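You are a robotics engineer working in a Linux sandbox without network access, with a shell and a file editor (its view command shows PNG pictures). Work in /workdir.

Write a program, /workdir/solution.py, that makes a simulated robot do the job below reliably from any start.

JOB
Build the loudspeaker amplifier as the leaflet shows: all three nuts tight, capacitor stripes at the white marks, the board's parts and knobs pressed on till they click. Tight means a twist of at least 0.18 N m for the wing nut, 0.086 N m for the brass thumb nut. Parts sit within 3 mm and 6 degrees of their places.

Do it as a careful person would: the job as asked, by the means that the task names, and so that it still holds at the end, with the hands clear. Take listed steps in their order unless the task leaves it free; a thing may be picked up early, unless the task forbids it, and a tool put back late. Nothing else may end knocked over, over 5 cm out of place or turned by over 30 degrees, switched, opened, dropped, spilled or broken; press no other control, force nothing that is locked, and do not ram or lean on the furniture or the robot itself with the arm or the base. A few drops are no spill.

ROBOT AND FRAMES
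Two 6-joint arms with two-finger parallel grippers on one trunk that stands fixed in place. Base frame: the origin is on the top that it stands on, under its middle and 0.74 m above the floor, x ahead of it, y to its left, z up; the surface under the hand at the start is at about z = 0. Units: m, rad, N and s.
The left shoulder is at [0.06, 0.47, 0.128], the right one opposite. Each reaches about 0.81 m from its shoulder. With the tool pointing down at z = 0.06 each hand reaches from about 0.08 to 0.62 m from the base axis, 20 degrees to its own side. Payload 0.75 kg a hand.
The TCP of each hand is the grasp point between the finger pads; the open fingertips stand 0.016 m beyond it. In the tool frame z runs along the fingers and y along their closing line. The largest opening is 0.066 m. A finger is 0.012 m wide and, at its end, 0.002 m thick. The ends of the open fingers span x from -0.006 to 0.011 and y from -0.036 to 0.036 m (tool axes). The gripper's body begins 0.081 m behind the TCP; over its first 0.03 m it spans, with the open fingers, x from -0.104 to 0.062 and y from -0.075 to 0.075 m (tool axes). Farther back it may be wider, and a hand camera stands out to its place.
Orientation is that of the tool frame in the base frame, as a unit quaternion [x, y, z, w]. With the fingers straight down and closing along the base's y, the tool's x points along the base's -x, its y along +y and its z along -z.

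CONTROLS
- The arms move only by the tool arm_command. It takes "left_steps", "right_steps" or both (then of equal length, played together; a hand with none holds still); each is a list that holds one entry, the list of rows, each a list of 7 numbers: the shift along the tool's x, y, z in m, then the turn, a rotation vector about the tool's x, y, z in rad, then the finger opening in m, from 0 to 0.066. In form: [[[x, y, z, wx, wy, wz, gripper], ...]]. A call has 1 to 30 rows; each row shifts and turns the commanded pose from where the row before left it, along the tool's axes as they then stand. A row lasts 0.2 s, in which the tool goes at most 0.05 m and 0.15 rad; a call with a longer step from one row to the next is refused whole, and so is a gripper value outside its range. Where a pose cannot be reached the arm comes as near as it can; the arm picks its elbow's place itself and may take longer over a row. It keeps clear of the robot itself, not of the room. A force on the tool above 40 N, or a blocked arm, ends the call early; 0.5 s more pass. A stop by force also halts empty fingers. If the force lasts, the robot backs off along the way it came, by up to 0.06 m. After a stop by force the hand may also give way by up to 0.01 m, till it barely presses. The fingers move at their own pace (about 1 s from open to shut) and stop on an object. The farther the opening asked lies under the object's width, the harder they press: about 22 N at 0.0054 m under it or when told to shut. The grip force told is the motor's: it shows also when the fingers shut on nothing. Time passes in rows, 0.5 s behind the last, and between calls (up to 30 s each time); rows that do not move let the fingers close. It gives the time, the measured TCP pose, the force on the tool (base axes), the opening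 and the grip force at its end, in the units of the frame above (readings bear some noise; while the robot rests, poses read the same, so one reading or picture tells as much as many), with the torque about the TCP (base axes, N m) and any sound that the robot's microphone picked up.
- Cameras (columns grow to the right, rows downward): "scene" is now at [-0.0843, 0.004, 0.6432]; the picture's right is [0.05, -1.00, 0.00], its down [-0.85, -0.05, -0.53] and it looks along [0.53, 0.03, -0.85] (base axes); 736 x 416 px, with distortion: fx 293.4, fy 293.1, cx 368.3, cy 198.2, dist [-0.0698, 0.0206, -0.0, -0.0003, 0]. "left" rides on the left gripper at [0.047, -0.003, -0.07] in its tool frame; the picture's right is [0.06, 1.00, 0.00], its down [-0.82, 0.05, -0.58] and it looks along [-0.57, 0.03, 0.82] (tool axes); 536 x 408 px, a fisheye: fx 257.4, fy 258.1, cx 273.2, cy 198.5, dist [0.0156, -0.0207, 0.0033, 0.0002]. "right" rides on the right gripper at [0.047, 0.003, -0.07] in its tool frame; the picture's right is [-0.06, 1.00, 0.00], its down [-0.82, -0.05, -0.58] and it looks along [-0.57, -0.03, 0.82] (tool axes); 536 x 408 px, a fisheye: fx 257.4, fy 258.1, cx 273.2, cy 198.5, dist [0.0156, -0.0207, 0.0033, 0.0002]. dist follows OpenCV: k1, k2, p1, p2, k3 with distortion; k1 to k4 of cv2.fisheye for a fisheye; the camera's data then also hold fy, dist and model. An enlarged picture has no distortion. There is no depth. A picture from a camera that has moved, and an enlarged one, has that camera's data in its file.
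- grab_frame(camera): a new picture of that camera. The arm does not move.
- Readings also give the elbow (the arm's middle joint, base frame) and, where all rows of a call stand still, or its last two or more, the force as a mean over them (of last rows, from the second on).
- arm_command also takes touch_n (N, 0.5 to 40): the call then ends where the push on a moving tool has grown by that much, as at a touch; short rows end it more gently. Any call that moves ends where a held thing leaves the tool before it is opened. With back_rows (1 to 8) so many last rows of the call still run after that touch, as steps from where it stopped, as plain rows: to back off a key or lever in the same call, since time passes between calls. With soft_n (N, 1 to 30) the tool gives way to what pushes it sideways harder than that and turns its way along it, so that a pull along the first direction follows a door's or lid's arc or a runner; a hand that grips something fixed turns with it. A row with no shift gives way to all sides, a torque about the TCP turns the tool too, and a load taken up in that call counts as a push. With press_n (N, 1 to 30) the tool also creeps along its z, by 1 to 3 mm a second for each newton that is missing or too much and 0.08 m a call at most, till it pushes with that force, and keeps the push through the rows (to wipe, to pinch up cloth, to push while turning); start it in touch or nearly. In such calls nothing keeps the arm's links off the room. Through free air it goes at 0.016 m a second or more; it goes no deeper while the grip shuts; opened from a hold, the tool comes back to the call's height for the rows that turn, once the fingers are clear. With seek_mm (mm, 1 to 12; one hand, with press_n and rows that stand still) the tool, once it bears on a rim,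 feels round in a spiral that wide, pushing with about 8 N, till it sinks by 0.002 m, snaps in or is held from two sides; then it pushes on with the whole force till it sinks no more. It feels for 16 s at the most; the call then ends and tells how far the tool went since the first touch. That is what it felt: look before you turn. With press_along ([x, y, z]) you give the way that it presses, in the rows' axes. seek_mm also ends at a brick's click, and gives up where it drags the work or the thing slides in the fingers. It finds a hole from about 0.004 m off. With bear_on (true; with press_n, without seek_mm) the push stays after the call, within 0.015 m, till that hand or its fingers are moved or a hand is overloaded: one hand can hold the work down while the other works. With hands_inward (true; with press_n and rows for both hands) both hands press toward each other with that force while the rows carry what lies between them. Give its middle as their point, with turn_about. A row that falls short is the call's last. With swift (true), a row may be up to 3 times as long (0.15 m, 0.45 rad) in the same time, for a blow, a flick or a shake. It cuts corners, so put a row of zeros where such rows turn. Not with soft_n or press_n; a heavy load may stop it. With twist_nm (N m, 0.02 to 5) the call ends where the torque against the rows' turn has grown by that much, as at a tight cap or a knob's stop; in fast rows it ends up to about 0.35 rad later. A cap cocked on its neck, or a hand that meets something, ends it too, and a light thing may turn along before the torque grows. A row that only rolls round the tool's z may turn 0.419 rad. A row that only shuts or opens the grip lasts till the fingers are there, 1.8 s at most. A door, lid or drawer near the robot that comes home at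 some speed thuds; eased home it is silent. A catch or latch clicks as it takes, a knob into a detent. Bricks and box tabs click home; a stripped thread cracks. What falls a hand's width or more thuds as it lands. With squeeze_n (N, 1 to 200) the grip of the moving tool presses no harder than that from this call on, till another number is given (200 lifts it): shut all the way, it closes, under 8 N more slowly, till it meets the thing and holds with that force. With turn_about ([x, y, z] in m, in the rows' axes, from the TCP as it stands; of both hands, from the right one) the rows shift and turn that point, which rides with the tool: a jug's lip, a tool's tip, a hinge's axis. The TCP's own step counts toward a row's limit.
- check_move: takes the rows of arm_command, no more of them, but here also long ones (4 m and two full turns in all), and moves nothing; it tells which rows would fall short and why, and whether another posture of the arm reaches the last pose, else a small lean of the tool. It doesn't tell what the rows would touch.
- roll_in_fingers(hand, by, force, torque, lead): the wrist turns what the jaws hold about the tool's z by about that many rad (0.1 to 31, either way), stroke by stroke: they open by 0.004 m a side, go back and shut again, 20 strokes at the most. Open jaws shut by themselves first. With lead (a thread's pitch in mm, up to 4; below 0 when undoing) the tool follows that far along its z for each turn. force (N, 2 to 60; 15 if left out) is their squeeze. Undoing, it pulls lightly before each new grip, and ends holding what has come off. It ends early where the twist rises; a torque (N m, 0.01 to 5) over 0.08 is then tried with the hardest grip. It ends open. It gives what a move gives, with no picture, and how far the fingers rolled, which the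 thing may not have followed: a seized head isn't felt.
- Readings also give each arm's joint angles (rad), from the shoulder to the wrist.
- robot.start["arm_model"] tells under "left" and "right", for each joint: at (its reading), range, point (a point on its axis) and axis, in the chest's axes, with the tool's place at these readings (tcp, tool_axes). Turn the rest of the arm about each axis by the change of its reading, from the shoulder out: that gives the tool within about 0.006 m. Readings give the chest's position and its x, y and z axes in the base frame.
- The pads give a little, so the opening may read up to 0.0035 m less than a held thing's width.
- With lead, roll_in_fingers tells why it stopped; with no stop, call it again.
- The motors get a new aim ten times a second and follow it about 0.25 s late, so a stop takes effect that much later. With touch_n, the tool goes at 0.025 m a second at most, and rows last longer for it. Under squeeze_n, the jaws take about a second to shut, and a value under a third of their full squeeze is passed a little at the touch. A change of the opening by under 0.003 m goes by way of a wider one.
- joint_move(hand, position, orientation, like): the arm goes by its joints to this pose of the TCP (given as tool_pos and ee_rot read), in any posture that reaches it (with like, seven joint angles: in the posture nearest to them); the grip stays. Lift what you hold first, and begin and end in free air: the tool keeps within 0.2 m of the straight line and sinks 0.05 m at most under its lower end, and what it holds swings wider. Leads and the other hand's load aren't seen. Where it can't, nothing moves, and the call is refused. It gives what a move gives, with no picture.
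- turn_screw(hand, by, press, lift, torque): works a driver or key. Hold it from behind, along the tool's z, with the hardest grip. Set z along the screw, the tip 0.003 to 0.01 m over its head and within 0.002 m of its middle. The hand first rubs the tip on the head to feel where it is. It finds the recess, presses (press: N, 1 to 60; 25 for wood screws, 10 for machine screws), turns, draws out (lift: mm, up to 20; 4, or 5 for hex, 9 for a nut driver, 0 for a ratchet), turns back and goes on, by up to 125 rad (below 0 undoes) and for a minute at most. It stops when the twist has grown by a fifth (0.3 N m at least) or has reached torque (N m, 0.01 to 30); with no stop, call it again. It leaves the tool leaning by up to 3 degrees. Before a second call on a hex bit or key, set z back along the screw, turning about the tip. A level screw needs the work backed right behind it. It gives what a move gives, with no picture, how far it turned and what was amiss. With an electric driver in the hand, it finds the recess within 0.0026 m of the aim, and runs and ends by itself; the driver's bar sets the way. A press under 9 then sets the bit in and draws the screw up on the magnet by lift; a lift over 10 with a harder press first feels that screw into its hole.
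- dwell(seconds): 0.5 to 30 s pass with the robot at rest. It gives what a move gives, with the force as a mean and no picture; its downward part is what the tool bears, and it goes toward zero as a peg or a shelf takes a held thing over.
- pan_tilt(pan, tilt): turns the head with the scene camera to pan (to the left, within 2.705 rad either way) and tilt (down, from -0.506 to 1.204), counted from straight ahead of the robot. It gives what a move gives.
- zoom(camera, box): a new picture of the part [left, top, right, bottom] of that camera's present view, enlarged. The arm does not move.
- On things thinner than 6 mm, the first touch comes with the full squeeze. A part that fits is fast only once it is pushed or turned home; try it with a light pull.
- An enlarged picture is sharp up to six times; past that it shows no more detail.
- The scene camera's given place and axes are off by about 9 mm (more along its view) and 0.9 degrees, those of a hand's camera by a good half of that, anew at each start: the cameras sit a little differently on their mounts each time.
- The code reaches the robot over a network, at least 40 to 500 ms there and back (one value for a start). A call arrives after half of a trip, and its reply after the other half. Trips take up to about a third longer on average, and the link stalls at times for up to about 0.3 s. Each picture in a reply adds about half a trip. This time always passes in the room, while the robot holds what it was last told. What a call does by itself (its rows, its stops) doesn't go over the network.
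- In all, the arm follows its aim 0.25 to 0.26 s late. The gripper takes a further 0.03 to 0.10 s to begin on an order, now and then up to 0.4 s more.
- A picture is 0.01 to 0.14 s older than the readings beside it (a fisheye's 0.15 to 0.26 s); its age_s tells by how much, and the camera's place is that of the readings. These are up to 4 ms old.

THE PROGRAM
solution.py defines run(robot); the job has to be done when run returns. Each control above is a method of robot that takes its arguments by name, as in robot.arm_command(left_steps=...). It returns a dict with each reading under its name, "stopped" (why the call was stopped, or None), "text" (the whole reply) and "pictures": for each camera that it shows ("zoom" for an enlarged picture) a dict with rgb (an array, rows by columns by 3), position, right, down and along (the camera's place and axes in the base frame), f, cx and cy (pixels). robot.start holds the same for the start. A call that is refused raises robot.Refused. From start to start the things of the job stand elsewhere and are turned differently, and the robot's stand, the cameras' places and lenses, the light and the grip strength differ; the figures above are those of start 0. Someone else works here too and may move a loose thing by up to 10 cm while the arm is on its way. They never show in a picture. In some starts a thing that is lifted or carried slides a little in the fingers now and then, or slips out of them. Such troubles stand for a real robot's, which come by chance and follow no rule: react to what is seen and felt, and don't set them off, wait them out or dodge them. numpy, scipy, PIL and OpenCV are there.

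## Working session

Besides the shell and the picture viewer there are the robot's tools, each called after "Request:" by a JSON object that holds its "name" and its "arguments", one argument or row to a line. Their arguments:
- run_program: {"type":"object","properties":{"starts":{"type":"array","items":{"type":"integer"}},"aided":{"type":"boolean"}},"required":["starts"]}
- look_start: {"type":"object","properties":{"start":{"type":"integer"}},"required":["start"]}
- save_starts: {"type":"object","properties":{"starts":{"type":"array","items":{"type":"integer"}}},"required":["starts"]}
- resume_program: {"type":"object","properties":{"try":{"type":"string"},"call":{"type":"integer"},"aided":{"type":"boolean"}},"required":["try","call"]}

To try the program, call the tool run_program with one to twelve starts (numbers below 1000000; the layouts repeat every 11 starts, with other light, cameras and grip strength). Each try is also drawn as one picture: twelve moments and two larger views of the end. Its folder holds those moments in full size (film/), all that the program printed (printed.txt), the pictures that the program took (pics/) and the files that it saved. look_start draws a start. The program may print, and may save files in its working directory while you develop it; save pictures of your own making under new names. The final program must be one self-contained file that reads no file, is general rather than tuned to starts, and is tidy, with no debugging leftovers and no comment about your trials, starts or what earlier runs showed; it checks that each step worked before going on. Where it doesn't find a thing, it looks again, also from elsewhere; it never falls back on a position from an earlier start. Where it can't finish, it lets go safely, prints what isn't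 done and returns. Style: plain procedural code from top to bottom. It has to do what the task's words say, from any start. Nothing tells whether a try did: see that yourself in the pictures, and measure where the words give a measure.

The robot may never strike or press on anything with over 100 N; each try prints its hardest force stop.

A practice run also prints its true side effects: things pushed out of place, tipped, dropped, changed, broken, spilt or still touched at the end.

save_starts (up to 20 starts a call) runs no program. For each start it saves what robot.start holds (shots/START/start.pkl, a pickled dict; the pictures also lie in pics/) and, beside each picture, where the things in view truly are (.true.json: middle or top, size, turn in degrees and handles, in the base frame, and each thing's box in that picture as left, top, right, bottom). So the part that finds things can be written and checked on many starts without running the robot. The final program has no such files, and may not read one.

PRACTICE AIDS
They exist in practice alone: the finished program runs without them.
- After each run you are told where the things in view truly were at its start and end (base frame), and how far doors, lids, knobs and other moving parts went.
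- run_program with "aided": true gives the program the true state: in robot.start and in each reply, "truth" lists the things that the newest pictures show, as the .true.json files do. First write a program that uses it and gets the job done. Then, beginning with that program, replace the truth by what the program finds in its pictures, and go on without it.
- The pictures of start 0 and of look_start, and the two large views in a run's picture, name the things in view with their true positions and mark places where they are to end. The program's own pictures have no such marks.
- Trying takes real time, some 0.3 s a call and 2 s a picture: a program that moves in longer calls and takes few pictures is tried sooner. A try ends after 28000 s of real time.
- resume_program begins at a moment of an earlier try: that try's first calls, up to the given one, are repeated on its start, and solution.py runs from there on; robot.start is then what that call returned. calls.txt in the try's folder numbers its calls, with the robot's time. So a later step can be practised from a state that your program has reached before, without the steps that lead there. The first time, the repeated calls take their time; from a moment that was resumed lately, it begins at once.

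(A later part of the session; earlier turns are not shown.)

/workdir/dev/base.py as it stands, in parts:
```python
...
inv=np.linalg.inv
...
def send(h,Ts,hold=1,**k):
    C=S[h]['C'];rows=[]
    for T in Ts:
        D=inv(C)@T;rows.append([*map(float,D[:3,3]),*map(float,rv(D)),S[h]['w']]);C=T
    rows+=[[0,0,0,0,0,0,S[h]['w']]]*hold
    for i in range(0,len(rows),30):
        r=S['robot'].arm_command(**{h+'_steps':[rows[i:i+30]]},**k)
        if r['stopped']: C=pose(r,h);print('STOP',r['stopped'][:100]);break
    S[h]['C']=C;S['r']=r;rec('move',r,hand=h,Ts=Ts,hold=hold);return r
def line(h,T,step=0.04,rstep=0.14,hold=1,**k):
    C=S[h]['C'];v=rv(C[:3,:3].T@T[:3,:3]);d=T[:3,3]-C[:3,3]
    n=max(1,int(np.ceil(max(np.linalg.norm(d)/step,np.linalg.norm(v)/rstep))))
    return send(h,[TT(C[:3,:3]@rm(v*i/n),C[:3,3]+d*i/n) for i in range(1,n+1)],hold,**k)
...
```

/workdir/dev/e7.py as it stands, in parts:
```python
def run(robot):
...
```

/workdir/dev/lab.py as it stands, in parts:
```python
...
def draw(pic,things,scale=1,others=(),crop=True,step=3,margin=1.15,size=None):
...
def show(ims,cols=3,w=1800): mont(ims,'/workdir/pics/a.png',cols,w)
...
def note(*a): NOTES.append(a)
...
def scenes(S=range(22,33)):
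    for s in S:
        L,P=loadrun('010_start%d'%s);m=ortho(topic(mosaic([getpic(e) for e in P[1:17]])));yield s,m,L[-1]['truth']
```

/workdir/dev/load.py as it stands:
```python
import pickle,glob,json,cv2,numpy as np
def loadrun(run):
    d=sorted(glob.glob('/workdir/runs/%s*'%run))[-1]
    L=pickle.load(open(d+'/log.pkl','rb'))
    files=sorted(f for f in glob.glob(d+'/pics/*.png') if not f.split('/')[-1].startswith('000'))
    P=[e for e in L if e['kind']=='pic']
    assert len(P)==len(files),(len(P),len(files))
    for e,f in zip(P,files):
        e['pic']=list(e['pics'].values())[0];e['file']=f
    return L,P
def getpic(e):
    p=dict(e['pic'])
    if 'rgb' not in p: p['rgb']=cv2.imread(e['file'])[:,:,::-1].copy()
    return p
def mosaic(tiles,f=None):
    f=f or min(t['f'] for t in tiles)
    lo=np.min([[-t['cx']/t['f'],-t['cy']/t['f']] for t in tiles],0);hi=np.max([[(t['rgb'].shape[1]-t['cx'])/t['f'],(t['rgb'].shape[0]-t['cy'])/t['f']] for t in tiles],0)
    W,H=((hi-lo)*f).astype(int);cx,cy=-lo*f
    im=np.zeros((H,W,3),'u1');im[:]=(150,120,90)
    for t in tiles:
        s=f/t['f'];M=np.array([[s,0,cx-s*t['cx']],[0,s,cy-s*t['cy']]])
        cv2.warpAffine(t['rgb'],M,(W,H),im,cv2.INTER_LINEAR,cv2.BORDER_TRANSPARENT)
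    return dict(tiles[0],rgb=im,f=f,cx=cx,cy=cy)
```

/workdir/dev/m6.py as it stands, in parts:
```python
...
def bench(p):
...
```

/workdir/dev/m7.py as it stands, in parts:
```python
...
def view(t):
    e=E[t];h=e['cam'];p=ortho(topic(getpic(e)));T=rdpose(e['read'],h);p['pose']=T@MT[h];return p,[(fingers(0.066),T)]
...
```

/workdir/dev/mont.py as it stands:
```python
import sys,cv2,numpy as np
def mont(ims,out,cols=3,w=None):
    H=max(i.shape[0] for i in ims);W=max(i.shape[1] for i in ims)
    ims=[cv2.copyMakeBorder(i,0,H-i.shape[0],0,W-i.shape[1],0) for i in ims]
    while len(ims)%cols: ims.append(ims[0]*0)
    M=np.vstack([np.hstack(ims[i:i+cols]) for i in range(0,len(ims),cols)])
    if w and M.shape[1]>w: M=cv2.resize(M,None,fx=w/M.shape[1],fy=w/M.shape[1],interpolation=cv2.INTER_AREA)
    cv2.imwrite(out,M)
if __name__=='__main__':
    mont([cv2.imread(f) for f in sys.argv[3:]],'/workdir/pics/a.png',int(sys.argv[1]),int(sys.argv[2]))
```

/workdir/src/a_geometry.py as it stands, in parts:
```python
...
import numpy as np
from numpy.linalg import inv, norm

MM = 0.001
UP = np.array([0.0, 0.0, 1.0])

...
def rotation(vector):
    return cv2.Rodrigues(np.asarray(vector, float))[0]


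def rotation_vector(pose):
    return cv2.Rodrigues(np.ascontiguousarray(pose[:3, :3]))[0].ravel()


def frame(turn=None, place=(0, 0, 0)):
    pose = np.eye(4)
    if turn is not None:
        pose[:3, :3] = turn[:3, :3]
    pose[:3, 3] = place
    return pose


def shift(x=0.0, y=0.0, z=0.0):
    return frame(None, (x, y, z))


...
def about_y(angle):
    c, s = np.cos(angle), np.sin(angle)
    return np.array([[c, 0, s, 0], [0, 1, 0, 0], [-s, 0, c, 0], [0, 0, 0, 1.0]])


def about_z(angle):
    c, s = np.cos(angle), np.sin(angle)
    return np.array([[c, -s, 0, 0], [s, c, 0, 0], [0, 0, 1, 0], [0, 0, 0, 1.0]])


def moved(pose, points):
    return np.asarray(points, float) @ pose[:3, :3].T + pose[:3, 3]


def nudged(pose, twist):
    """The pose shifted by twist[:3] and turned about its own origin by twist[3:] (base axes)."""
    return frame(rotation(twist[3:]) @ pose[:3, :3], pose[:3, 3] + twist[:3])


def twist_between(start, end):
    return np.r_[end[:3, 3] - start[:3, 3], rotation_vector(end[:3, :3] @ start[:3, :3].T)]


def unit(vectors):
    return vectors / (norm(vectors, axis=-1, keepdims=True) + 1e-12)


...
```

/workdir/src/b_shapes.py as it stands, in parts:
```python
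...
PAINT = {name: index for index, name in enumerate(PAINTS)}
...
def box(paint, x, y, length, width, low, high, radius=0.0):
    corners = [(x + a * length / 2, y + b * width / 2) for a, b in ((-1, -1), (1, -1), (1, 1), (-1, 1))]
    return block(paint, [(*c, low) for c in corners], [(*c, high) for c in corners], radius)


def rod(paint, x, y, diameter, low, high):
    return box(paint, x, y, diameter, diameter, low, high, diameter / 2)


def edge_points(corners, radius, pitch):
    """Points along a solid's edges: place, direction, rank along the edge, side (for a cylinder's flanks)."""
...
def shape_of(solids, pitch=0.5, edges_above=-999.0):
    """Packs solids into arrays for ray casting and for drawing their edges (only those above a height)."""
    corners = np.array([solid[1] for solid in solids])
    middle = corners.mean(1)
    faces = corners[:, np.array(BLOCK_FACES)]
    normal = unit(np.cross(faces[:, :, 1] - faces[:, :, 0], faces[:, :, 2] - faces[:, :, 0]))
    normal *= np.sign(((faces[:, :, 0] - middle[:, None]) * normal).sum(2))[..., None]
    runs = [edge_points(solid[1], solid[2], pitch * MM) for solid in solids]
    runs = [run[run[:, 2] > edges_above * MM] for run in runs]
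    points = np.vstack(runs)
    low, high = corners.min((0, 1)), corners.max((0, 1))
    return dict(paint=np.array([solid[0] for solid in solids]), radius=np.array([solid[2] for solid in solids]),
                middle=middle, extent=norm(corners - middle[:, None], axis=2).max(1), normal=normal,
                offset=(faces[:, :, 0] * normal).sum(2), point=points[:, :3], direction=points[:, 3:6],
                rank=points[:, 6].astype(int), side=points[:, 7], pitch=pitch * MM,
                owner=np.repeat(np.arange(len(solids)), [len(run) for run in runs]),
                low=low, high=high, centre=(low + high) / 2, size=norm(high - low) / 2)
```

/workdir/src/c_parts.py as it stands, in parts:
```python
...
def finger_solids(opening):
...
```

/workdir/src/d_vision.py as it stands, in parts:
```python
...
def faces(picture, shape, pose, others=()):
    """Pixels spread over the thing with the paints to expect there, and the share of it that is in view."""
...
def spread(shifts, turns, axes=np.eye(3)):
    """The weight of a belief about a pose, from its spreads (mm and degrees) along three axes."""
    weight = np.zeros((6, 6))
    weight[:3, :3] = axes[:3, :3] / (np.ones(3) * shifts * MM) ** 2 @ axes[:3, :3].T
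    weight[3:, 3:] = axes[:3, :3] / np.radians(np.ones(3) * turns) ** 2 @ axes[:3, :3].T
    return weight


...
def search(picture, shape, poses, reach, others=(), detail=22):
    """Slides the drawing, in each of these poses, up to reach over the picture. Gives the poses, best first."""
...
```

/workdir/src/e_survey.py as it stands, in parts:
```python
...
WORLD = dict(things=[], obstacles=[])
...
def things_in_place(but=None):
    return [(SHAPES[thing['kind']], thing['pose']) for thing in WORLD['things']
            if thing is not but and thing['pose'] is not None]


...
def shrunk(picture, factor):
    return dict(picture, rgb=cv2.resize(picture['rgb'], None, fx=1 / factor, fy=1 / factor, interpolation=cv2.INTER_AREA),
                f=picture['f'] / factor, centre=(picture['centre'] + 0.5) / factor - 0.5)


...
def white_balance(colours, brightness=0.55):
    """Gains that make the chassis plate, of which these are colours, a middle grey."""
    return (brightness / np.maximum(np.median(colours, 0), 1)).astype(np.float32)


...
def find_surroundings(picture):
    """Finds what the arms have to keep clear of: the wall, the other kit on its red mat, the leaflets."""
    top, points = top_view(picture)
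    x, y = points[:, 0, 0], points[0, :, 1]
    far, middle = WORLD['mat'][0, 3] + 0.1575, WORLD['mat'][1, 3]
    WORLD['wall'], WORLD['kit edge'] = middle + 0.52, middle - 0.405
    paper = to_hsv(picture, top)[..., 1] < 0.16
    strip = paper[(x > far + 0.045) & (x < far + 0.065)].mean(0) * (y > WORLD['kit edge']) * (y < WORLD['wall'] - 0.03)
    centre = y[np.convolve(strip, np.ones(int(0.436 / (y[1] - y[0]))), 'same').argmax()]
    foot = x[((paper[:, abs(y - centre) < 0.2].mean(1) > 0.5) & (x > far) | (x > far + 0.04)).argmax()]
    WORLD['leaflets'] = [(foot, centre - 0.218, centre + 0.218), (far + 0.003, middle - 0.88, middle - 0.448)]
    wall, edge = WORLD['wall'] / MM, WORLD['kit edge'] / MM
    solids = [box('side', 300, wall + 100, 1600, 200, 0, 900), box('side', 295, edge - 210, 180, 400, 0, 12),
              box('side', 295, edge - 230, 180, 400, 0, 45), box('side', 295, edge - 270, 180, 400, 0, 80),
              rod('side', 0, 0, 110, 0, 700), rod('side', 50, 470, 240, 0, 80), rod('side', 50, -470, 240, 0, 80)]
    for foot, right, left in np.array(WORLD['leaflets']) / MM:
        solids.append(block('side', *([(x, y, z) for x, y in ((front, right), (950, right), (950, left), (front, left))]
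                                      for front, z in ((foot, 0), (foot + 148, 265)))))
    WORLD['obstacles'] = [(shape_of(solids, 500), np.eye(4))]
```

```bash
cd /workdir && python3 - <<'EOF'
import json
d=json.load(open('shots/0/pics/000_scene.true.json'))
for t in d['things'][:5]+d['things'][9:12]: print(t)
import pickle
L=pickle.load(open('runs/011_start1/log.pkl','rb'))
e=[e for e in L if e['kind']=='move'][-1];print(e['text'][:1500]);print([k for k in e])
e=[e for e in L if e['kind']=='pic'][-1];print({k:v for k,v in e['pics']['left'].items() if k!='rgb'})
e=[e for e in L if e['kind']=='pic'][-3];print({k:v for k,v in e['pics']['zoom'].items() if k!='rgb'})
s=pickle.load(open('shots/0/start.pkl','rb'));print([k for k in s]);print({k:v for k,v in s['pictures']['scene'].items() if k!='rgb'})
print(s['arm_model']['left'])
EOF
```

```text
{'name': 'amplifier chassis', 'centre': [0.375, -0.003, 0.028], 'size': [0.27, 0.14, 0.055], 'yaw': -1.0, 'tilt': 0, 'foot_top_z': [0.0, 0.055], 'box': [352, 147, 411, 234]}
{'name': 'rubber pad', 'centre': [0.374, 0.428, 0.022], 'size': [0.056, 0.056, 0.003], 'yaw': -67.0, 'tilt': 0, 'foot_top_z': [0.02, 0.023], 'box': [215, 169, 236, 187]}
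{'name': 'ring transformer', 'centre': [0.454, 0.132, 0.015], 'size': [0.058, 0.058, 0.03], 'yaw': 179.0, 'tilt': 0, 'foot_top_z': [0.0, 0.03], 'box': [326, 149, 347, 171]}
{'name': 'clamp disc', 'centre': [0.412, 0.34, 0.022], 'size': [0.044, 0.044, 0.003], 'yaw': -67.0, 'tilt': 0, 'foot_top_z': [0.02, 0.023], 'box': [252, 162, 268, 174]}
{'name': 'green amplifier board', 'centre': [0.224, 0.225, 0.024], 'size': [0.15, 0.11, 0.022], 'yaw': -133.0, 'tilt': 9, 'foot_top_z': [0.0, 0.049], 'box': [250, 201, 325, 268]}
{'name': 'wing nut', 'centre': [0.275, -0.247, 0.023], 'size': [0.032, 0.014, 0.017], 'yaw': -90.0, 'tilt': 0, 'foot_top_z': [0.014, 0.031], 'box': [477, 218, 490, 224]}
{'name': 'brass thumb nut', 'centre': [0.278, -0.121, 0.021], 'size': [0.016, 0.016, 0.013], 'yaw': -94.0, 'tilt': 0, 'foot_top_z': [0.014, 0.027], 'box': [428, 213, 435, 220]}
{'name': 'blue filter capacitor', 'centre': [0.465, -0.152, 0.011], 'size': [0.022, 0.022, 0.036], 'yaw': 89.0, 'tilt': 90, 'foot_top_z': [-0.002, 0.024], 'box': [433, 155, 441, 168]}
time: 45.1
left_tool_pos: [0.2617, 0.1402, 0.1924]
left_ee_rot: [0.92, 0.361, -0.15, 0.007]
left_ft_force: [3.8, -5.1, -2.8]
left_wrist_torque: [0.11, 0.16, -0.01]
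left_width: 0.0097
left_gripper_force: 0.1
left_joint angles: [0.874, 0.138, 0.0, 1.545, 0.288, 1.545, -1.539]
left_elbow: [0.1265, 0.3906, 0.4184]
right_tool_pos: [0.2991, -0.4108, 0.258]
right_ee_rot: [-0.099, 0.995, 0.008, -0.002]
right_ft_force: [0.8, 0.6, 0.7]
right_wrist_torque: [-0.06, -0.03, 0.01]
right_width: 0.0661
right_gripper_force: 0.0
right_joint angles: [0.23, -0.367, 0.0, 1.843, 0.016, 1.667, 0.031]
right_elbow: [0.0079, -0.4842, 0.4304]
left joints allow a turn about the tool's z of: [1.396, -4.538]
chest position: [0.0001, -0.0, 0.128]
chest axes: [[1.0, 0.0, 0.0], [0.0, 1.0, 0.0], [0.0, 0.0, 1.0]]
head pan, tilt: [0.002, 0.798]
['stopped', 'text', 'time', 'left_tool_pos', 'left_ee_rot', 'left_ft_force', 'left_wrist_torque', 'left_width', 'left_gripper_force', 'left_joint angles', 'left_elbow', 'right_tool_pos', 'right_ee_rot', 'right_ft_force', 'right_wrist_torque', 'right_width', 'right_gripper_force', 'right_joint angles', 'right_elbow', "left joints allow a turn about the tool's z of", 'chest position', 'chest axes', 'head pan, tilt', 'kind', 'C', 'hand', 'Ts', 'hold', 'pics']
{'position': array([0.3116, 0.1818, 0.2465]), 'right': array([ 0.7058, -0.6997, -0.1104]), 'down': array([-0.3809, -0.5062,  0.7738]), 'along': array([-0.5973, -0.504 , -0.6239]), 'f': 257.4, 'cx': 273.2, 'cy': 198.5, 'fy': 258.1, 'dist': array([ 0.0156, -0.0207,  0.0033,  0.0002]), 'model': 'fisheye', 'age_s': 0.218}
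{'position': array([0.234 , 0.1477, 0.2711]), 'right': array([-0.0559,  0.9984,  0.0059]), 'down': array([0.819 , 0.0424, 0.5722]), 'along': array([ 0.5711,  0.0369, -0.8201]), 'f': 125.0, 'cx': 267.8, 'cy': 267.8, 'age_s': 0.208}
['stopped', 'text', 'time', 'left_tool_pos', 'left_ee_rot', 'left_ft_force', 'left_wrist_torque', 'left_width', 'left_gripper_force', 'left_joint angles', 'left_elbow', 'right_tool_pos', 'right_ee_rot', 'right_ft_force', 'right_wrist_torque', 'right_width', 'right_gripper_force', 'right_joint angles', 'right_elbow', 'chest position', 'chest axes', 'head pan, tilt', 'pictures', 'arm_model']
{'position': array([-0.0843,  0.004 ,  0.6432]), 'right': array([ 0.0533, -0.9986,  0.    ]), 'down': array([-0.8463, -0.0452, -0.5309]), 'along': array([ 0.5301,  0.0283, -0.8475]), 'f': 293.4, 'cx': 368.3, 'cy': 198.2, 'fy': 293.1, 'dist': array([-0.0698,  0.0206, -0.    , -0.0003,  0.    ]), 'model': 'radial', 'age_s': 0.031}
{'at': [0.95784, 0.54437, 0.0, 0.83828, 0.00052, 1.77692, 0.95051], 'range': [[-3.05433, 3.05433], [-1.81514, 1.22173], [0.0, 0.0], [0.03491, 3.10669], [-3.05433, 3.05433], [-1.8326, 2.19911], [-3.05433, 3.05433]], 'point': [[0.06, 0.47, -0.048], [0.06, 0.47, 0.0], [0.06, 0.47, 0.0], [0.1787, 0.3013, 0.2258], [0.2917, 0.1405, 0.2633], [0.3482, 0.0602, 0.282], [0.3471, 0.0617, 0.1772]], 'axis': [[0.0, 0.0, -1.0], [0.818, 0.5753, 0.0], [0.0, 0.0, 0.0], [0.818, 0.5753, 0.0], [-0.5651, 0.8035, -0.1871], [0.818, 0.5752, -0.0006], [0.0107, -0.0143, 0.9998]], 'slides': [False, False, False, False, False, False, False], 'tcp': [0.3461, 0.0631, 0.0823], 'tool_axes': [[-0.9999, 0.0066, 0.01], [0.0067, 0.9999, 0.0142], [-0.01, 0.0143, -0.9998]]}
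```

```bash
cd /workdir && cat > src/f_arms.py <<'EOF'


# ---------------------------------------------------------------- the arms

SHOULDERS = {'left': np.array([0.06, 0.47, 0.128]), 'right': np.array([0.06, -0.47, 0.128])}
JOINTS_LOW = np.array([-2.6, -1.1, 0.44, -2.0, 0.3, -2.88])
JOINTS_HIGH = np.array([2.6, 1.17, 2.9, 2.0, 2.14, 2.88])
WIDEST = 0.066
ARMS = {}


def turned(axis, angle):
    c, s, zero = np.cos(angle), np.sin(angle), 0 * angle
    rows = [[c, zero, s], [zero, zero + 1, zero], [-s, zero, c]] if axis == 'y' else [[c, -s, zero], [s, c, zero], [zero, zero, zero + 1]]
    return np.moveaxis(np.array(rows), (0, 1), (-2, -1))


def links(hand, joints):
    """The ideal arm's tool pose, and the places of its upper arm's corner, its elbow and its wrist."""
    q = np.moveaxis(joints, -1, 0)
    upper = turned('z', q[0]) @ turned('y', q[1])
    fore = upper @ turned('y', q[2])
    corner = SHOULDERS[hand] + 0.3 * upper[..., 2]
    elbow = corner + 0.0595 * upper[..., 0]
    wrist = elbow + 0.3 * fore[..., 2]
    pose = np.zeros(joints.shape[:-1] + (4, 4))
    pose[..., :3, :3] = fore @ turned('z', q[3]) @ turned('y', q[4]) @ turned('z', q[5])
    pose[..., :3, 3], pose[..., 3, 3] = wrist + 0.2 * pose[..., :3, 2], 1
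    return pose, corner, elbow, wrist


def ideal_joints(hand, pose):
    """The ideal arm's joint angles for a tool pose; out of reach, those of the arm stretched towards it."""
    x, y, z = np.moveaxis(pose[..., :3, 3] - 0.2 * pose[..., :3, 2] - SHOULDERS[hand], -1, 0)
    upper, kink = np.hypot(0.0595, 0.3), np.arctan2(0.0595, 0.3)
    bend = np.arccos(np.clip((x * x + y * y + z * z - upper ** 2 - 0.09) / (0.6 * upper), -1, 1))
    waist = np.arctan2(y, x)
    shoulder = np.arctan2(np.hypot(x, y), z) - np.arctan2(0.3 * np.sin(bend), upper + 0.3 * np.cos(bend)) - kink
    rest = np.swapaxes(turned('z', waist) @ turned('y', shoulder + bend + kink), -1, -2) @ pose[..., :3, :3]
    return np.stack([waist, shoulder, bend + kink, np.arctan2(rest[..., 1, 2], rest[..., 0, 2]),
                     np.arccos(np.clip(rest[..., 2, 2], -1, 1)), np.arctan2(rest[..., 2, 1], -rest[..., 2, 0])], -1)


def tool_pose(hand, joints=None):
    """Where the fingers truly are at these joint readings (or at the latest ones)."""
    arm = ARMS[hand]
    return arm['base'] @ links(hand, (arm['joints'] if joints is None else joints) + arm['offsets'])[0] @ arm['tool']


def joints_for(hand, pose):
    arm = ARMS[hand]
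    return ideal_joints(hand, inv(arm['base']) @ pose @ inv(arm['tool'])) - arm['offsets']


def within_limits(hand, joints):
    true = joints + ARMS[hand]['offsets']
    return ((true > JOINTS_LOW) & (true < JOINTS_HIGH)).all(-1)


def read_pose(reply, hand):
    return frame(Rotation.from_quat(reply[hand + '_ee_rot']).as_matrix(), reply[hand + '_tool_pos'])


def take_readings(reply):
    for hand, arm in ARMS.items():
        if hand + '_tool_pos' in reply:
            arm.update(joints=ideal_joints(hand, read_pose(reply, hand)), width=reply[hand + '_width'])


def call(control, **arguments):
    reply = getattr(WORLD['robot'], control)(**arguments)
    take_readings(reply)
    note_call(control, arguments, reply)  # DBG
    return reply


def aim_for(hand, joints, way):
    """The pose to command so that joints which sag and drag, having last moved this way, end at these readings."""
    reach = 0.3 * np.sin(joints[1]) + 0.06 * np.cos(joints[1]) + 0.3 * np.sin(joints[1] + joints[2]) - 0.4
    sag = np.array([0, -6 - 60 * reach, 1 + 35 * reach, 0, -2, 0])
    drag = np.array([1.8, 10 + 15 * reach, 5, 2.2, 2.8, 2.8])
    return links(hand, joints + (sag + way * drag) / 1000)[0]


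def row_between(start, end, opening):
    step = inv(start) @ end
    return [*map(float, step[:3, 3]), *map(float, rotation_vector(step)), float(opening)]


def follow(hand, path, rest=0, **options):
    """Moves through joint readings, a row for each, and then rests so many rows. Gives why it stopped, if it did."""
    arm = ARMS[hand]
    for first in range(0, len(path), 27):
        part = np.vstack([arm['joints'], path[first:first + 27]])
        aim, rows = aim_for(hand, part[0], arm['way']), []
        for index in range(1, len(part)):
            change = part[min(index + 2, len(part) - 1)] - part[max(index - 3, 0)]
            arm['way'] = np.where(abs(change) > 0.0007, np.sign(change), arm['way'])
            goal = aim_for(hand, part[index], arm['way'])
            rows.append(row_between(aim, goal, arm['opening']))
            aim = goal
        rows += [row_between(aim, aim, arm['opening'])] * (rest if first + 27 >= len(path) else 0)
        stopped = call('arm_command', **{hand + '_steps': [split_rows(rows)]}, **options)['stopped']
        if stopped:
            arm['way'] = np.zeros(6)
            return stopped
    return None


def split_rows(rows):
    """Halves the rows that are longer than a row may be."""
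    short = []
    for *step, opening in rows:
        parts = 2 if norm(step[:3]) > 0.049 or norm(step[3:]) > 0.148 else 1
        short += [[value / parts for value in step] + [opening]] * parts
    return short[:30]


def glide(hand, goal, speed=0.05, rest=0, **options):
    """Moves the tool along a straight line."""
    start = tool_pose(hand)
    twist = twist_between(start, goal)
    count = int(max(norm(twist[:3]) / (0.2 * speed), norm(twist[3:]) / 0.1)) + 1
    poses = np.array([nudged(start, twist * (index + 1) / count) for index in range(count)])
    return follow(hand, joints_for(hand, poses), rest, **options)


def settle(hand, goal, tolerance=0.5 * MM, tries=3):
    """Brings the tool from nearby onto a pose, by its readings."""
    for _ in range(tries):
        twist = twist_between(tool_pose(hand), goal)
        if norm(twist[:2]) < tolerance and abs(twist[2]) < 2 * tolerance and norm(twist[3:]) < 0.02:
            return
        glide(hand, goal, 0.006, rest=1)


def stand(hand, count, **options):
    return call('arm_command', **{hand + '_steps': [[[0.0] * 6 + [float(ARMS[hand]['opening'])]] * count]}, **options)


def set_grip(hand, opening):
    ARMS[hand]['opening'] = min(opening, WIDEST)
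    stand(hand, 3)


def raised(pose, height):
    return shift(z=height) @ pose
EOF
cat > src/g_clearance.py <<'EOF'


# ---------------------------------------------------------------- keeping clear

def body_balls():
    """Balls (x, y, z, radius in the tool frame) round the gripper's body, with a margin."""
    balls = [(x, y, -93, 20) for x in (-17, 17) for y in np.linspace(-63, 63, 7)]
    balls += [(x, y, z, 19) for x, z in ((-103, -115), (-85, -122), (-68, -132), (-45, -125)) for y in (-12, 12)]
    return np.array(balls + [(51, 0, -89, 17), (-12, 0, -125, 36), (0, 0, -165, 34), (0, 0, -200, 36)]) * MM


def finger_balls():
    """Balls that fill one finger, with y counted from its tip's inner face."""
    balls = []
    for z in (15.3, 12.5, 9, 4.5, -1.5, -9, -18, -30):
        inner, outer = 0.1 * (16 - z), 1.4 + 0.45 * (16 - z)
        low, high, radius = -1.9 - 0.365 * (16 - z), 8.05 + 0.195 * (16 - z), (outer - inner) / 2
        count = int((high - low - 2 * radius) / (radius + 2)) + 2
        balls += [(x, inner + radius, z, radius) for x in np.linspace(low + radius, high - radius, count)]
    return np.array(balls + [(x, 20, z, 14) for x in (-16, 0, 16) for z in (-50, -68)]) * MM


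BODY_BALLS, FINGER_BALLS = body_balls(), finger_balls()


def hand_balls(opening, held=None):
    fingers = FINGER_BALLS + [0, opening / 2, 0, 0]
    balls = [BODY_BALLS, fingers, fingers * [1, -1, 1, 1]]
    if held:
        shape = SHAPES[held['kind']]
        points = moved(held['grip'], shape['point'][::len(shape['point']) // 50])
        balls.append(np.c_[points, np.zeros(len(points))])
    return np.vstack(balls)


def bulk(thing):
    """Solids, in the base frame, that enclose a loose thing."""
    kind, pose = thing['kind'], thing['pose']
    solids = [solid for solid in SOLIDS[kind] if solid[1][:, 2].max() > 0.005 or solid[1][:, 2].min() < 0]
    if kind != 'board':
        low, high = SHAPES[kind]['low'] / MM, SHAPES[kind]['high'] / MM
        upright_round = (PARTS[kind][2] == 0 or kind == 'capacitor') and abs(pose[2, 2]) > 0.99
        solids = [box('side', 0, 0, *(high - low)[:2], low[2], high[2], high[1] * upright_round)]
    return [(paint, moved(pose, corners), radius) for paint, corners, radius in solids]


def room(but=None, margin=2.5 * MM):
    """All that a hand could hit, grown by a margin; the surfaces that things rest on are grown less."""
    solids = [box('side', 300, 0, 2000, 2000, -100, 0)] + WORLD['obstacles']
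    solids += [(paint, moved(WORLD[kind], corners), radius) for kind in FIXTURES[1:] for paint, corners, radius in SOLIDS[kind]]
    solids += [solid for thing in WORLD['things'] if thing is not but and thing['pose'] is not None for solid in bulk(thing)]
    shape = shape_of(solids, None)
    offset = shape['offset'] + margin
    offset[:, 1] -= margin - 0.2 * MM
    return dict(shape, offset=offset, radius=np.where(shape['radius'] > 0, shape['radius'] + margin, 10.0))


def gaps(hand, joints, balls, space):
    """For each posture and each ball of the hand and the arm: its centre and its distance from the nearest solid."""
    arm = ARMS[hand]
    pose, corner, elbow, wrist = links(hand, joints + arm['offsets'])
    pose = arm['base'] @ pose @ arm['tool']
    limbs = [SHOULDERS[hand] + (corner - SHOULDERS[hand]) * share for share in (0.6, 0.8, 1)]
    limbs += [elbow + (wrist - elbow) * share for share in np.linspace(0, 0.85, 6)]
    centres = np.concatenate([balls[:, :3] @ np.swapaxes(pose[:, :3, :3], 1, 2) + pose[:, None, :3, 3],
                              moved(arm['base'], np.stack(limbs, 1))], 1).astype(np.float32)
    radii = np.r_[balls[:, 3], np.full(len(limbs), 0.042)]
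    points = centres.reshape(-1, 3)
    distance = np.full(len(points), 0.1, np.float32)
    low = np.nonzero(points[:, 2] < 0.11)[0]
    for normal, offset, middle, radius, extent in zip(*(space[key] for key in ('normal', 'offset', 'middle', 'radius', 'extent'))):
        use = low if middle[2] < 0.07 else slice(None)
        if extent > 0.2 or norm(pose[:, :2, 3] - middle[:2], axis=1).min() < 0.25 + extent:
            reach = (normal.astype(np.float32) @ points[use].T - offset.astype(np.float32)[:, None]).max(0)
            if radius < 1:
                reach = np.maximum(reach, np.hypot(points[use, 0] - middle[0], points[use, 1] - middle[1]) - radius)
            distance[use] = np.minimum(distance[use], reach)
    return centres, distance.reshape(len(joints), -1) - radii


def sweep(hand, corners, pace=0.033):
    """Joint readings along straight lines between postures, so close that the tool moves at most pace at a time."""
    path = []
    for start, end in zip(corners, corners[1:]):
        poses = links(hand, np.linspace(start, end, 9))[0]
        travel = norm(np.diff(poses[:, :3, 3], axis=0), axis=1).max()
        turn = norm(np.diff(poses[:, :3, :3], axis=0), axis=(1, 2)).max() / np.sqrt(2)
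        path += list(np.linspace(start, end, int(8 * max(travel, turn * 0.27) / pace) + 2)[1:])
    return np.array(path)


def route(hand, goal):
    """Postures by way of which the arm gets to the goal with room to spare, or None."""
    arm = ARMS[hand]
    start, space = arm['joints'], room(arm['held'], 0.0)
    balls = hand_balls(max(arm['opening'], arm['width']), arm['held'])
    lifts = [np.array([0, shoulder, elbow, 0, 0, 0]) for shoulder, elbow in
             ((0, 0), (-0.05, 0), (0, -0.15), (-0.12, 0), (0.1, -0.4), (-0.22, 0), (0.25, -0.7), (-0.35, 0), (-0.4, 0.3))]
    ways = [[start, goal]] + [[start, start + lifts[a], goal + lifts[b], goal]
                              for a, b in sorted(np.ndindex(len(lifts), len(lifts)), key=sum)[1:]]
    rest = joints_for(hand, rest_pose(hand))
    ways += [[start, start + lifts[a], rest, goal + lifts[b], goal] for a in (3, 4) for b in (3, 4)]
    best, best_slack = None, -0.012
    for way in ways:
        if not all(ARMS[hand]['offsets'][2] + corner[2] > 0.3 for corner in way[1:]):
            continue
        centres, gap = gaps(hand, np.vstack([start, sweep(hand, way, 0.016)]), balls, space)
        needed = np.minimum(*(gap[end] - 0.002 + 0.3 * norm(centres - centres[end], axis=2) for end in (0, -1)))
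        slack = (gap - np.minimum(needed, 0.02)).min()
        if slack > best_slack:
            best, best_slack = way, slack
        if slack >= 0:
            break
    note('route', hand, best and len(best), round(best_slack * 1000, 1))  # DBG
    return best


def rest_pose(hand):
    side = np.sign(SHOULDERS[hand][1])
    return shift(0.28, 0.42 * side, 0.27) @ about_z(-0.2 * side) @ about_y(np.pi)


def travel(hand, pose, rest=1):
    """Takes the tool through free air to a pose; the other arm makes way first."""
    for other in ARMS:
        if other != hand and norm(tool_pose(other)[:3, 3] - rest_pose(other)[:3, 3]) > 0.03:
            drive(other, rest_pose(other), 0)
    drive(hand, pose, rest)


def drive(hand, pose, rest):
    way = route(hand, joints_for(hand, pose))
    if way is None:
        raise RuntimeError('there is no clear way for the arm')
    if follow(hand, sweep(hand, way), rest):
        raise RuntimeError('the arm was stopped on its way')
EOF
cat > src/h_sight.py <<'EOF'


# ---------------------------------------------------------------- taking pictures

def camera_pose(data):
    left, _, right = np.linalg.svd(np.array([data['right'], data['down'], data['along']]).T)
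    return frame(left @ right, data['position'])


def enlarged(camera, left, top, width, height):
    data = call('zoom', camera=camera, box=[float(value) for value in (left, top, left + width, top + height)])['pictures']['zoom']
    return dict(rgb=data['rgb'], f=data['f'], centre=np.array([data['cx'], data['cy']]), pose=camera_pose(data))


def scene_picture(points):
    """A sharp picture from the head of the part of the bench that holds these points, pieced from enlargements."""
    lens = WORLD['scene lens']
    seen = moved(inv(camera_pose(lens)), points)
    matrix = np.array([[lens['f'], 0, lens['cx']], [0, lens['fy'], lens['cy']], [0, 0, 1]])
    spots = cv2.projectPoints(seen, np.zeros(3), np.zeros(3), matrix, np.array(lens['dist'], float))[0][:, 0]
    whole = np.array(lens['rgb'].shape[1::-1])
    size = whole * max(1 / 6, lens['f'] / 1750)
    low, high = np.clip(spots.min(0), 0, whole - size), np.clip(spots.max(0) - size, 0, whole - size)
    starts = [np.linspace(a, max(a, b), int(np.ceil(max(b - a, 0) / (0.96 * side))) + 1) for a, b, side in zip(low, high, size)]
    tiles = [enlarged('scene', left, top, *size) for top in starts[1] for left in starts[0]]
    f = min(tile['f'] for tile in tiles)
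    centre = f * np.max([tile['centre'] / tile['f'] for tile in tiles], 0)
    width, height = (centre + f * np.max([(whole - tile['centre']) / tile['f'] for tile in tiles], 0)).astype(int)
    rgb = np.full((height, width, 3), (150, 120, 90), np.uint8)
    for tile in tiles:
        scale = f / tile['f']
        cv2.warpAffine(tile['rgb'], np.c_[scale * np.eye(2), centre - scale * tile['centre']], (int(width), int(height)),
                       rgb, cv2.INTER_LINEAR, cv2.BORDER_TRANSPARENT)
    return dict(rgb=rgb, f=f, centre=centre, pose=WORLD['scene fix'] @ tiles[0]['pose'], gain=WORLD['scene gain'])


def hand_picture(hand, points=None, margin=12):
    """A picture from a hand's camera, enlarged to these points (or a wide one)."""
    arm = ARMS[hand]
    lens = arm['lens']
    low, high = lens['cx'] - np.array([170, 170 + lens['cx'] - lens['cy']]), np.array([lens['cx'] + 170, lens['cy'] + 150])
    if points is not None:
        seen = moved(inv(tool_pose(hand) @ arm['mount']), points)
        spots = [lens['cx'], lens['cy']] + unit(seen[:, :2]) * lens['f'] * np.arctan2(norm(seen[:, :2], axis=1), seen[:, 2])[:, None]
        low, high = np.clip(spots.min(0) - margin, [60, 0], [400, 300]), np.clip(spots.max(0) + margin, [130, 70], [476, 380])
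    side = np.clip((high - low).max(), 90, 360)
    picture = enlarged(hand, *np.clip((low + high - side) / 2, [40, 0], [496 - side, 408 - side]), side, side)
    arm['joints'] = ideal_joints(hand, picture['pose'] @ inv(arm['told mount']))
    return dict(picture, pose=tool_pose(hand) @ arm['mount'], gain=arm['gain'])


def corners_of(shape, pose, margin=0.0):
    return moved(pose, np.where(np.indices((2, 2, 2)).reshape(3, -1).T, shape['low'] - margin, shape['high'] + margin))


def fingers_of(hand):
    return shape_of(finger_solids(max(ARMS[hand]['width'], 0.0)), 0.5, -20), tool_pose(hand)


def held_by(hand):
    held = ARMS[hand]['held']
    return [(SHAPES[held['kind']], tool_pose(hand) @ held['grip'])] if held else []


def spread_about(point, pose, shifts, turns):
    """A belief about a pose whose spreads hold at a point away from its origin."""
    lever = np.eye(6)
    lever[:3, 3:] = np.cross(np.eye(3), point - pose[:3, 3]).T
    return lever.T @ spread(shifts, turns) @ lever


# ---------------------------------------------------------------- getting to know the arms

def wake(robot):
    WORLD.update(robot=robot, things=[], obstacles=[])
    for hand in SHOULDERS:
        lens = robot.start['pictures'][hand]
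        mount = inv(read_pose(robot.start, hand)) @ camera_pose(lens)
        ARMS[hand] = {'lens': lens, 'told mount': mount, 'mount': mount, 'gain': np.full(3, 1 / 255, np.float32),
                      'base': np.eye(4), 'offsets': np.zeros(6), 'tool': np.eye(4), 'way': np.zeros(6),
                      'opening': WIDEST, 'held': None, 'views': []}
    take_readings(robot.start)


def find_mount(hand):
    """Finds how the hand's camera sits, from the fingers that it sees."""
    arm = ARMS[hand]
    belief, worst = spread(4, 0.35), 1.0
    for opening, spans in ((WIDEST, (40, 30, 20, 10, 5, 3, 2)), (0.03, (8, 5, 3, 2))):
        set_grip(hand, opening)
        shape, pose = fingers_of(hand)
        picture = hand_picture(hand, moved(pose, [(0, y, z) for y in (-0.04, 0.04) for z in (0.016, -0.015)]))
        picture['pose'] = arm['mount']
        found = fit(picture, shape, np.eye(4), belief, spans=spans)
        arm['mount'] = inv(found['pose']) @ arm['mount']
        belief, worst = belief + found['weight'] / 4, min(worst, found['score'])
    note('mount', hand, round(worst, 2), (twist_between(arm['told mount'], arm['mount']) * 1000).round(1))  # DBG
    set_grip(hand, WIDEST)
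    return worst > 0.45


def view_poses(hand, count, dice):
    """Varied poses, well clear of everything, from which the hand's camera sees the chassis."""
    poses = []
    for _ in range(600):
        target = moved(WORLD['chassis'], [dice.uniform(-0.11, 0.11), dice.uniform(-0.05, 0.05), 0])
        outward = np.arctan2(*(target - SHOULDERS[hand])[1::-1])
        pose = (about_z(outward) @ frame(rotation([dice.uniform(-0.6, 0.6), dice.uniform(-0.75, 0.25), 0]))
                @ about_z(dice.uniform(-2.7, 2.7)) @ about_y(np.pi))
        camera = pose @ ARMS[hand]['mount']
        poses.append(shift(*target - camera[:3, 3] - camera[:3, 2] * dice.uniform(0.16, 0.27)) @ pose)
    poses = np.array(poses)
    joints = joints_for(hand, poses)
    sight = (poses @ ARMS[hand]['mount'])[:, 2, 2]
    good = within_limits(hand, joints) & (abs(joints[:, 3]) < 1.2) & (joints[:, 2] > 0.55) & (sight < -0.55)
    good[good] = gaps(hand, joints[good], hand_balls(WIDEST), room())[1].min(1) > 0.03
    chosen = [np.argmax(good)]
    while len(chosen) < min(count, good.sum()):
        apart = norm((joints[:, None] - joints[chosen]) * [2, 2, 1.5, 1.2, 1.2, 0.4], axis=2).min(1)
        chosen.append(np.argmax(apart * good))
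    return poses[sorted(chosen, key=lambda index: joints[index, 5])]


def bench_view(hand, unsure):
    """Finds the tool's true pose from the chassis, the trays and the mat in a wide picture, and keeps it."""
    arm, chassis = ARMS[hand], WORLD['chassis']
    picture, loose = hand_picture(hand), things_in_place()
    shape, _ = fingers_of(hand)
    spot, paint, _ = faces(picture, SHAPES['chassis'], chassis, [fingers_of(hand)])
    columns, rows = spot[paint == PAINT['grey']].astype(int).T
    if len(rows) < 15:
        return
    picture['gain'] = white_balance(picture['rgb'][rows, columns])
    starts = [picture['pose']]
    if unsure:
        poses = search(picture, SHAPES['chassis'], [chassis @ about_z(a) for a in np.linspace(-0.09, 0.09, 7)], 0.04,
                       [fingers_of(hand)] + loose, 50)
        starts += [chassis @ inv(pose) @ picture['pose'] for pose in poses[:2]]
    best = dict(score=0.5)
    for camera in starts:
        for spans in ((16, 12, 9, 7, 5), (4, 3, 2)):
            found = fit(dict(picture, pose=camera), WORLD['bench'], np.eye(4), spread_about(chassis[:3, 3], np.eye(4), 15, 3),
                        loose + [(shape, camera @ inv(arm['mount']))], spans)
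            camera = inv(found['pose']) @ camera
        if found['score'] > best['score'] and found['count'] > 60:
            best = dict(found, pose=camera @ inv(arm['mount']), joints=arm['joints'], gain=picture['gain'])
    if 'joints' in best:
        floor = inv(spread_about(best['pose'][:3, 3], np.eye(4), 0.5, 0.08))
        arm['views'].append(dict(best, root=np.linalg.cholesky(inv(4 * inv(best['weight'] + np.eye(6)) + floor)).T))
        arm['gain'] = np.median([view['gain'] for view in arm['views']], 0)
    note('view', hand, round(best['score'], 2), 'joints' in best and (twist_between(tool_pose(hand), best['pose']) * 1000).round(1))  # DBG


def fit_arm(hand):
    """Sets the arm's errors (its joints' offsets, how it stands, how its fingers sit) to agree with the views."""
    arm = ARMS[hand]
    spreads = np.array([15, 10, 15, 30, 22, 40, 12, 12, 2, 3, 3, 0.1, 0.8, 0.6, 1.5, 3, 3, 2]) / 1000
    stand_point = shift(*SHOULDERS[hand])

    def misses(errors):
        scaled = errors * spreads
        arm.update(offsets=scaled[:6], base=nudged(stand_point, scaled[6:12]) @ inv(stand_point), tool=nudged(np.eye(4), scaled[12:]))
        each = [view['root'] @ twist_between(np.eye(4), view['pose'] @ inv(tool_pose(hand, view['joints']))) for view in arm['views']]
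        return np.concatenate([miss / (1 + (miss @ miss) / 30) ** 0.35 for miss in each] + [errors])

    arm['errors'] = least_squares(misses, arm.get('errors', np.zeros(18)), diff_step=None, max_nfev=15).x
    misses(arm['errors'])


def calibrate(hand):
    """Learns where the hand truly is for its readings, from views of the bench."""
    arm, dice = ARMS[hand], np.random.default_rng(0)
    for count in (9, 5, 5):
        for pose in view_poses(hand, count, dice):
            travel(hand, pose, rest=2)
            bench_view(hand, len(arm['views']) < 4)
            if arm['views']:
                fit_arm(hand)
        if len(arm['views']) >= 7:
            note('arm', hand, (arm['offsets'] * 1000).round(), arm['gain'] * 255)  # DBG
            return
    raise RuntimeError(f'the {hand} hand\'s camera does not find the chassis')
EOF
python3 - <<'EOF'
p='/workdir/src/a_geometry.py';s=open(p).read()
s=s.replace("from numpy.linalg import inv, norm\n","from numpy.linalg import inv, norm\nfrom scipy.optimize import least_squares\nfrom scipy.spatial.transform import Rotation\n")
open(p,'w').write(s)
p='/workdir/src/b_shapes.py';s=open(p).read()
a=s.index("    runs = [edge_points(solid[1]")
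s=s[:a]+'''    low, high = corners.min((0, 1)), corners.max((0, 1))
    shape = dict(paint=np.array([solid[0] for solid in solids]), radius=np.array([solid[2] for solid in solids]),
                 middle=middle, extent=norm(corners - middle[:, None], axis=2).max(1), normal=normal,
                 offset=(faces[:, :, 0] * normal).sum(2), low=low, high=high, centre=(low + high) / 2, size=norm(high - low) / 2)
    if pitch:
        runs = [edge_points(solid[1], solid[2], pitch * MM) for solid in solids]
        runs = [run[run[:, 2] > edges_above * MM] for run in runs]
        points = np.vstack(runs)
        shape.update(point=points[:, :3], direction=points[:, 3:6], rank=points[:, 6].astype(int), side=points[:, 7],
                     pitch=pitch * MM, owner=np.repeat(np.arange(len(solids)), [len(run) for run in runs]))
    return shape
'''
s=s.replace("for ray casting and for drawing their edges (only those above a height).","for ray casting and, given a pitch, for drawing their edges (above a height).")
open(p,'w').write(s)
p='/workdir/src/e_survey.py';s=open(p).read()
s=s.replace("    WORLD['obstacles'] = [(shape_of(solids, 500), np.eye(4))]","    WORLD['obstacles'] = solids")
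s=s.replace("rod('side', 0, 0, 110, 0, 700), rod","rod('side', 0, 0, 104, 0, 25), rod('side', 0, 0, 72, 0, 700),\n              rod")
open(p,'w').write(s)
EOF
cat > dev/g2.py <<'EOF'
exec(open('dev/lab.py').read())
W=pickle.load(open('dev/worlds.pkl','rb'));ims=[]
for s,m,tr in scenes([25,24]):
    WORLD.clear();WORLD.update(W[s][0]);m['pose'],m['gain']=W[s][1:];find_surroundings(m);m['pose']=pickle.load(open('dev/scenecal2.pkl','rb'))[s]
    im=draw(shrunk(m,2),[(shape_of(WORLD['obstacles'][1:8],3),np.eye(4))],crop=False,step=6);ims.append(im[len(im)//3:])
show(ims,1,1500)
EOF
python3 dev/g2.py
```

```text
(no output)
```

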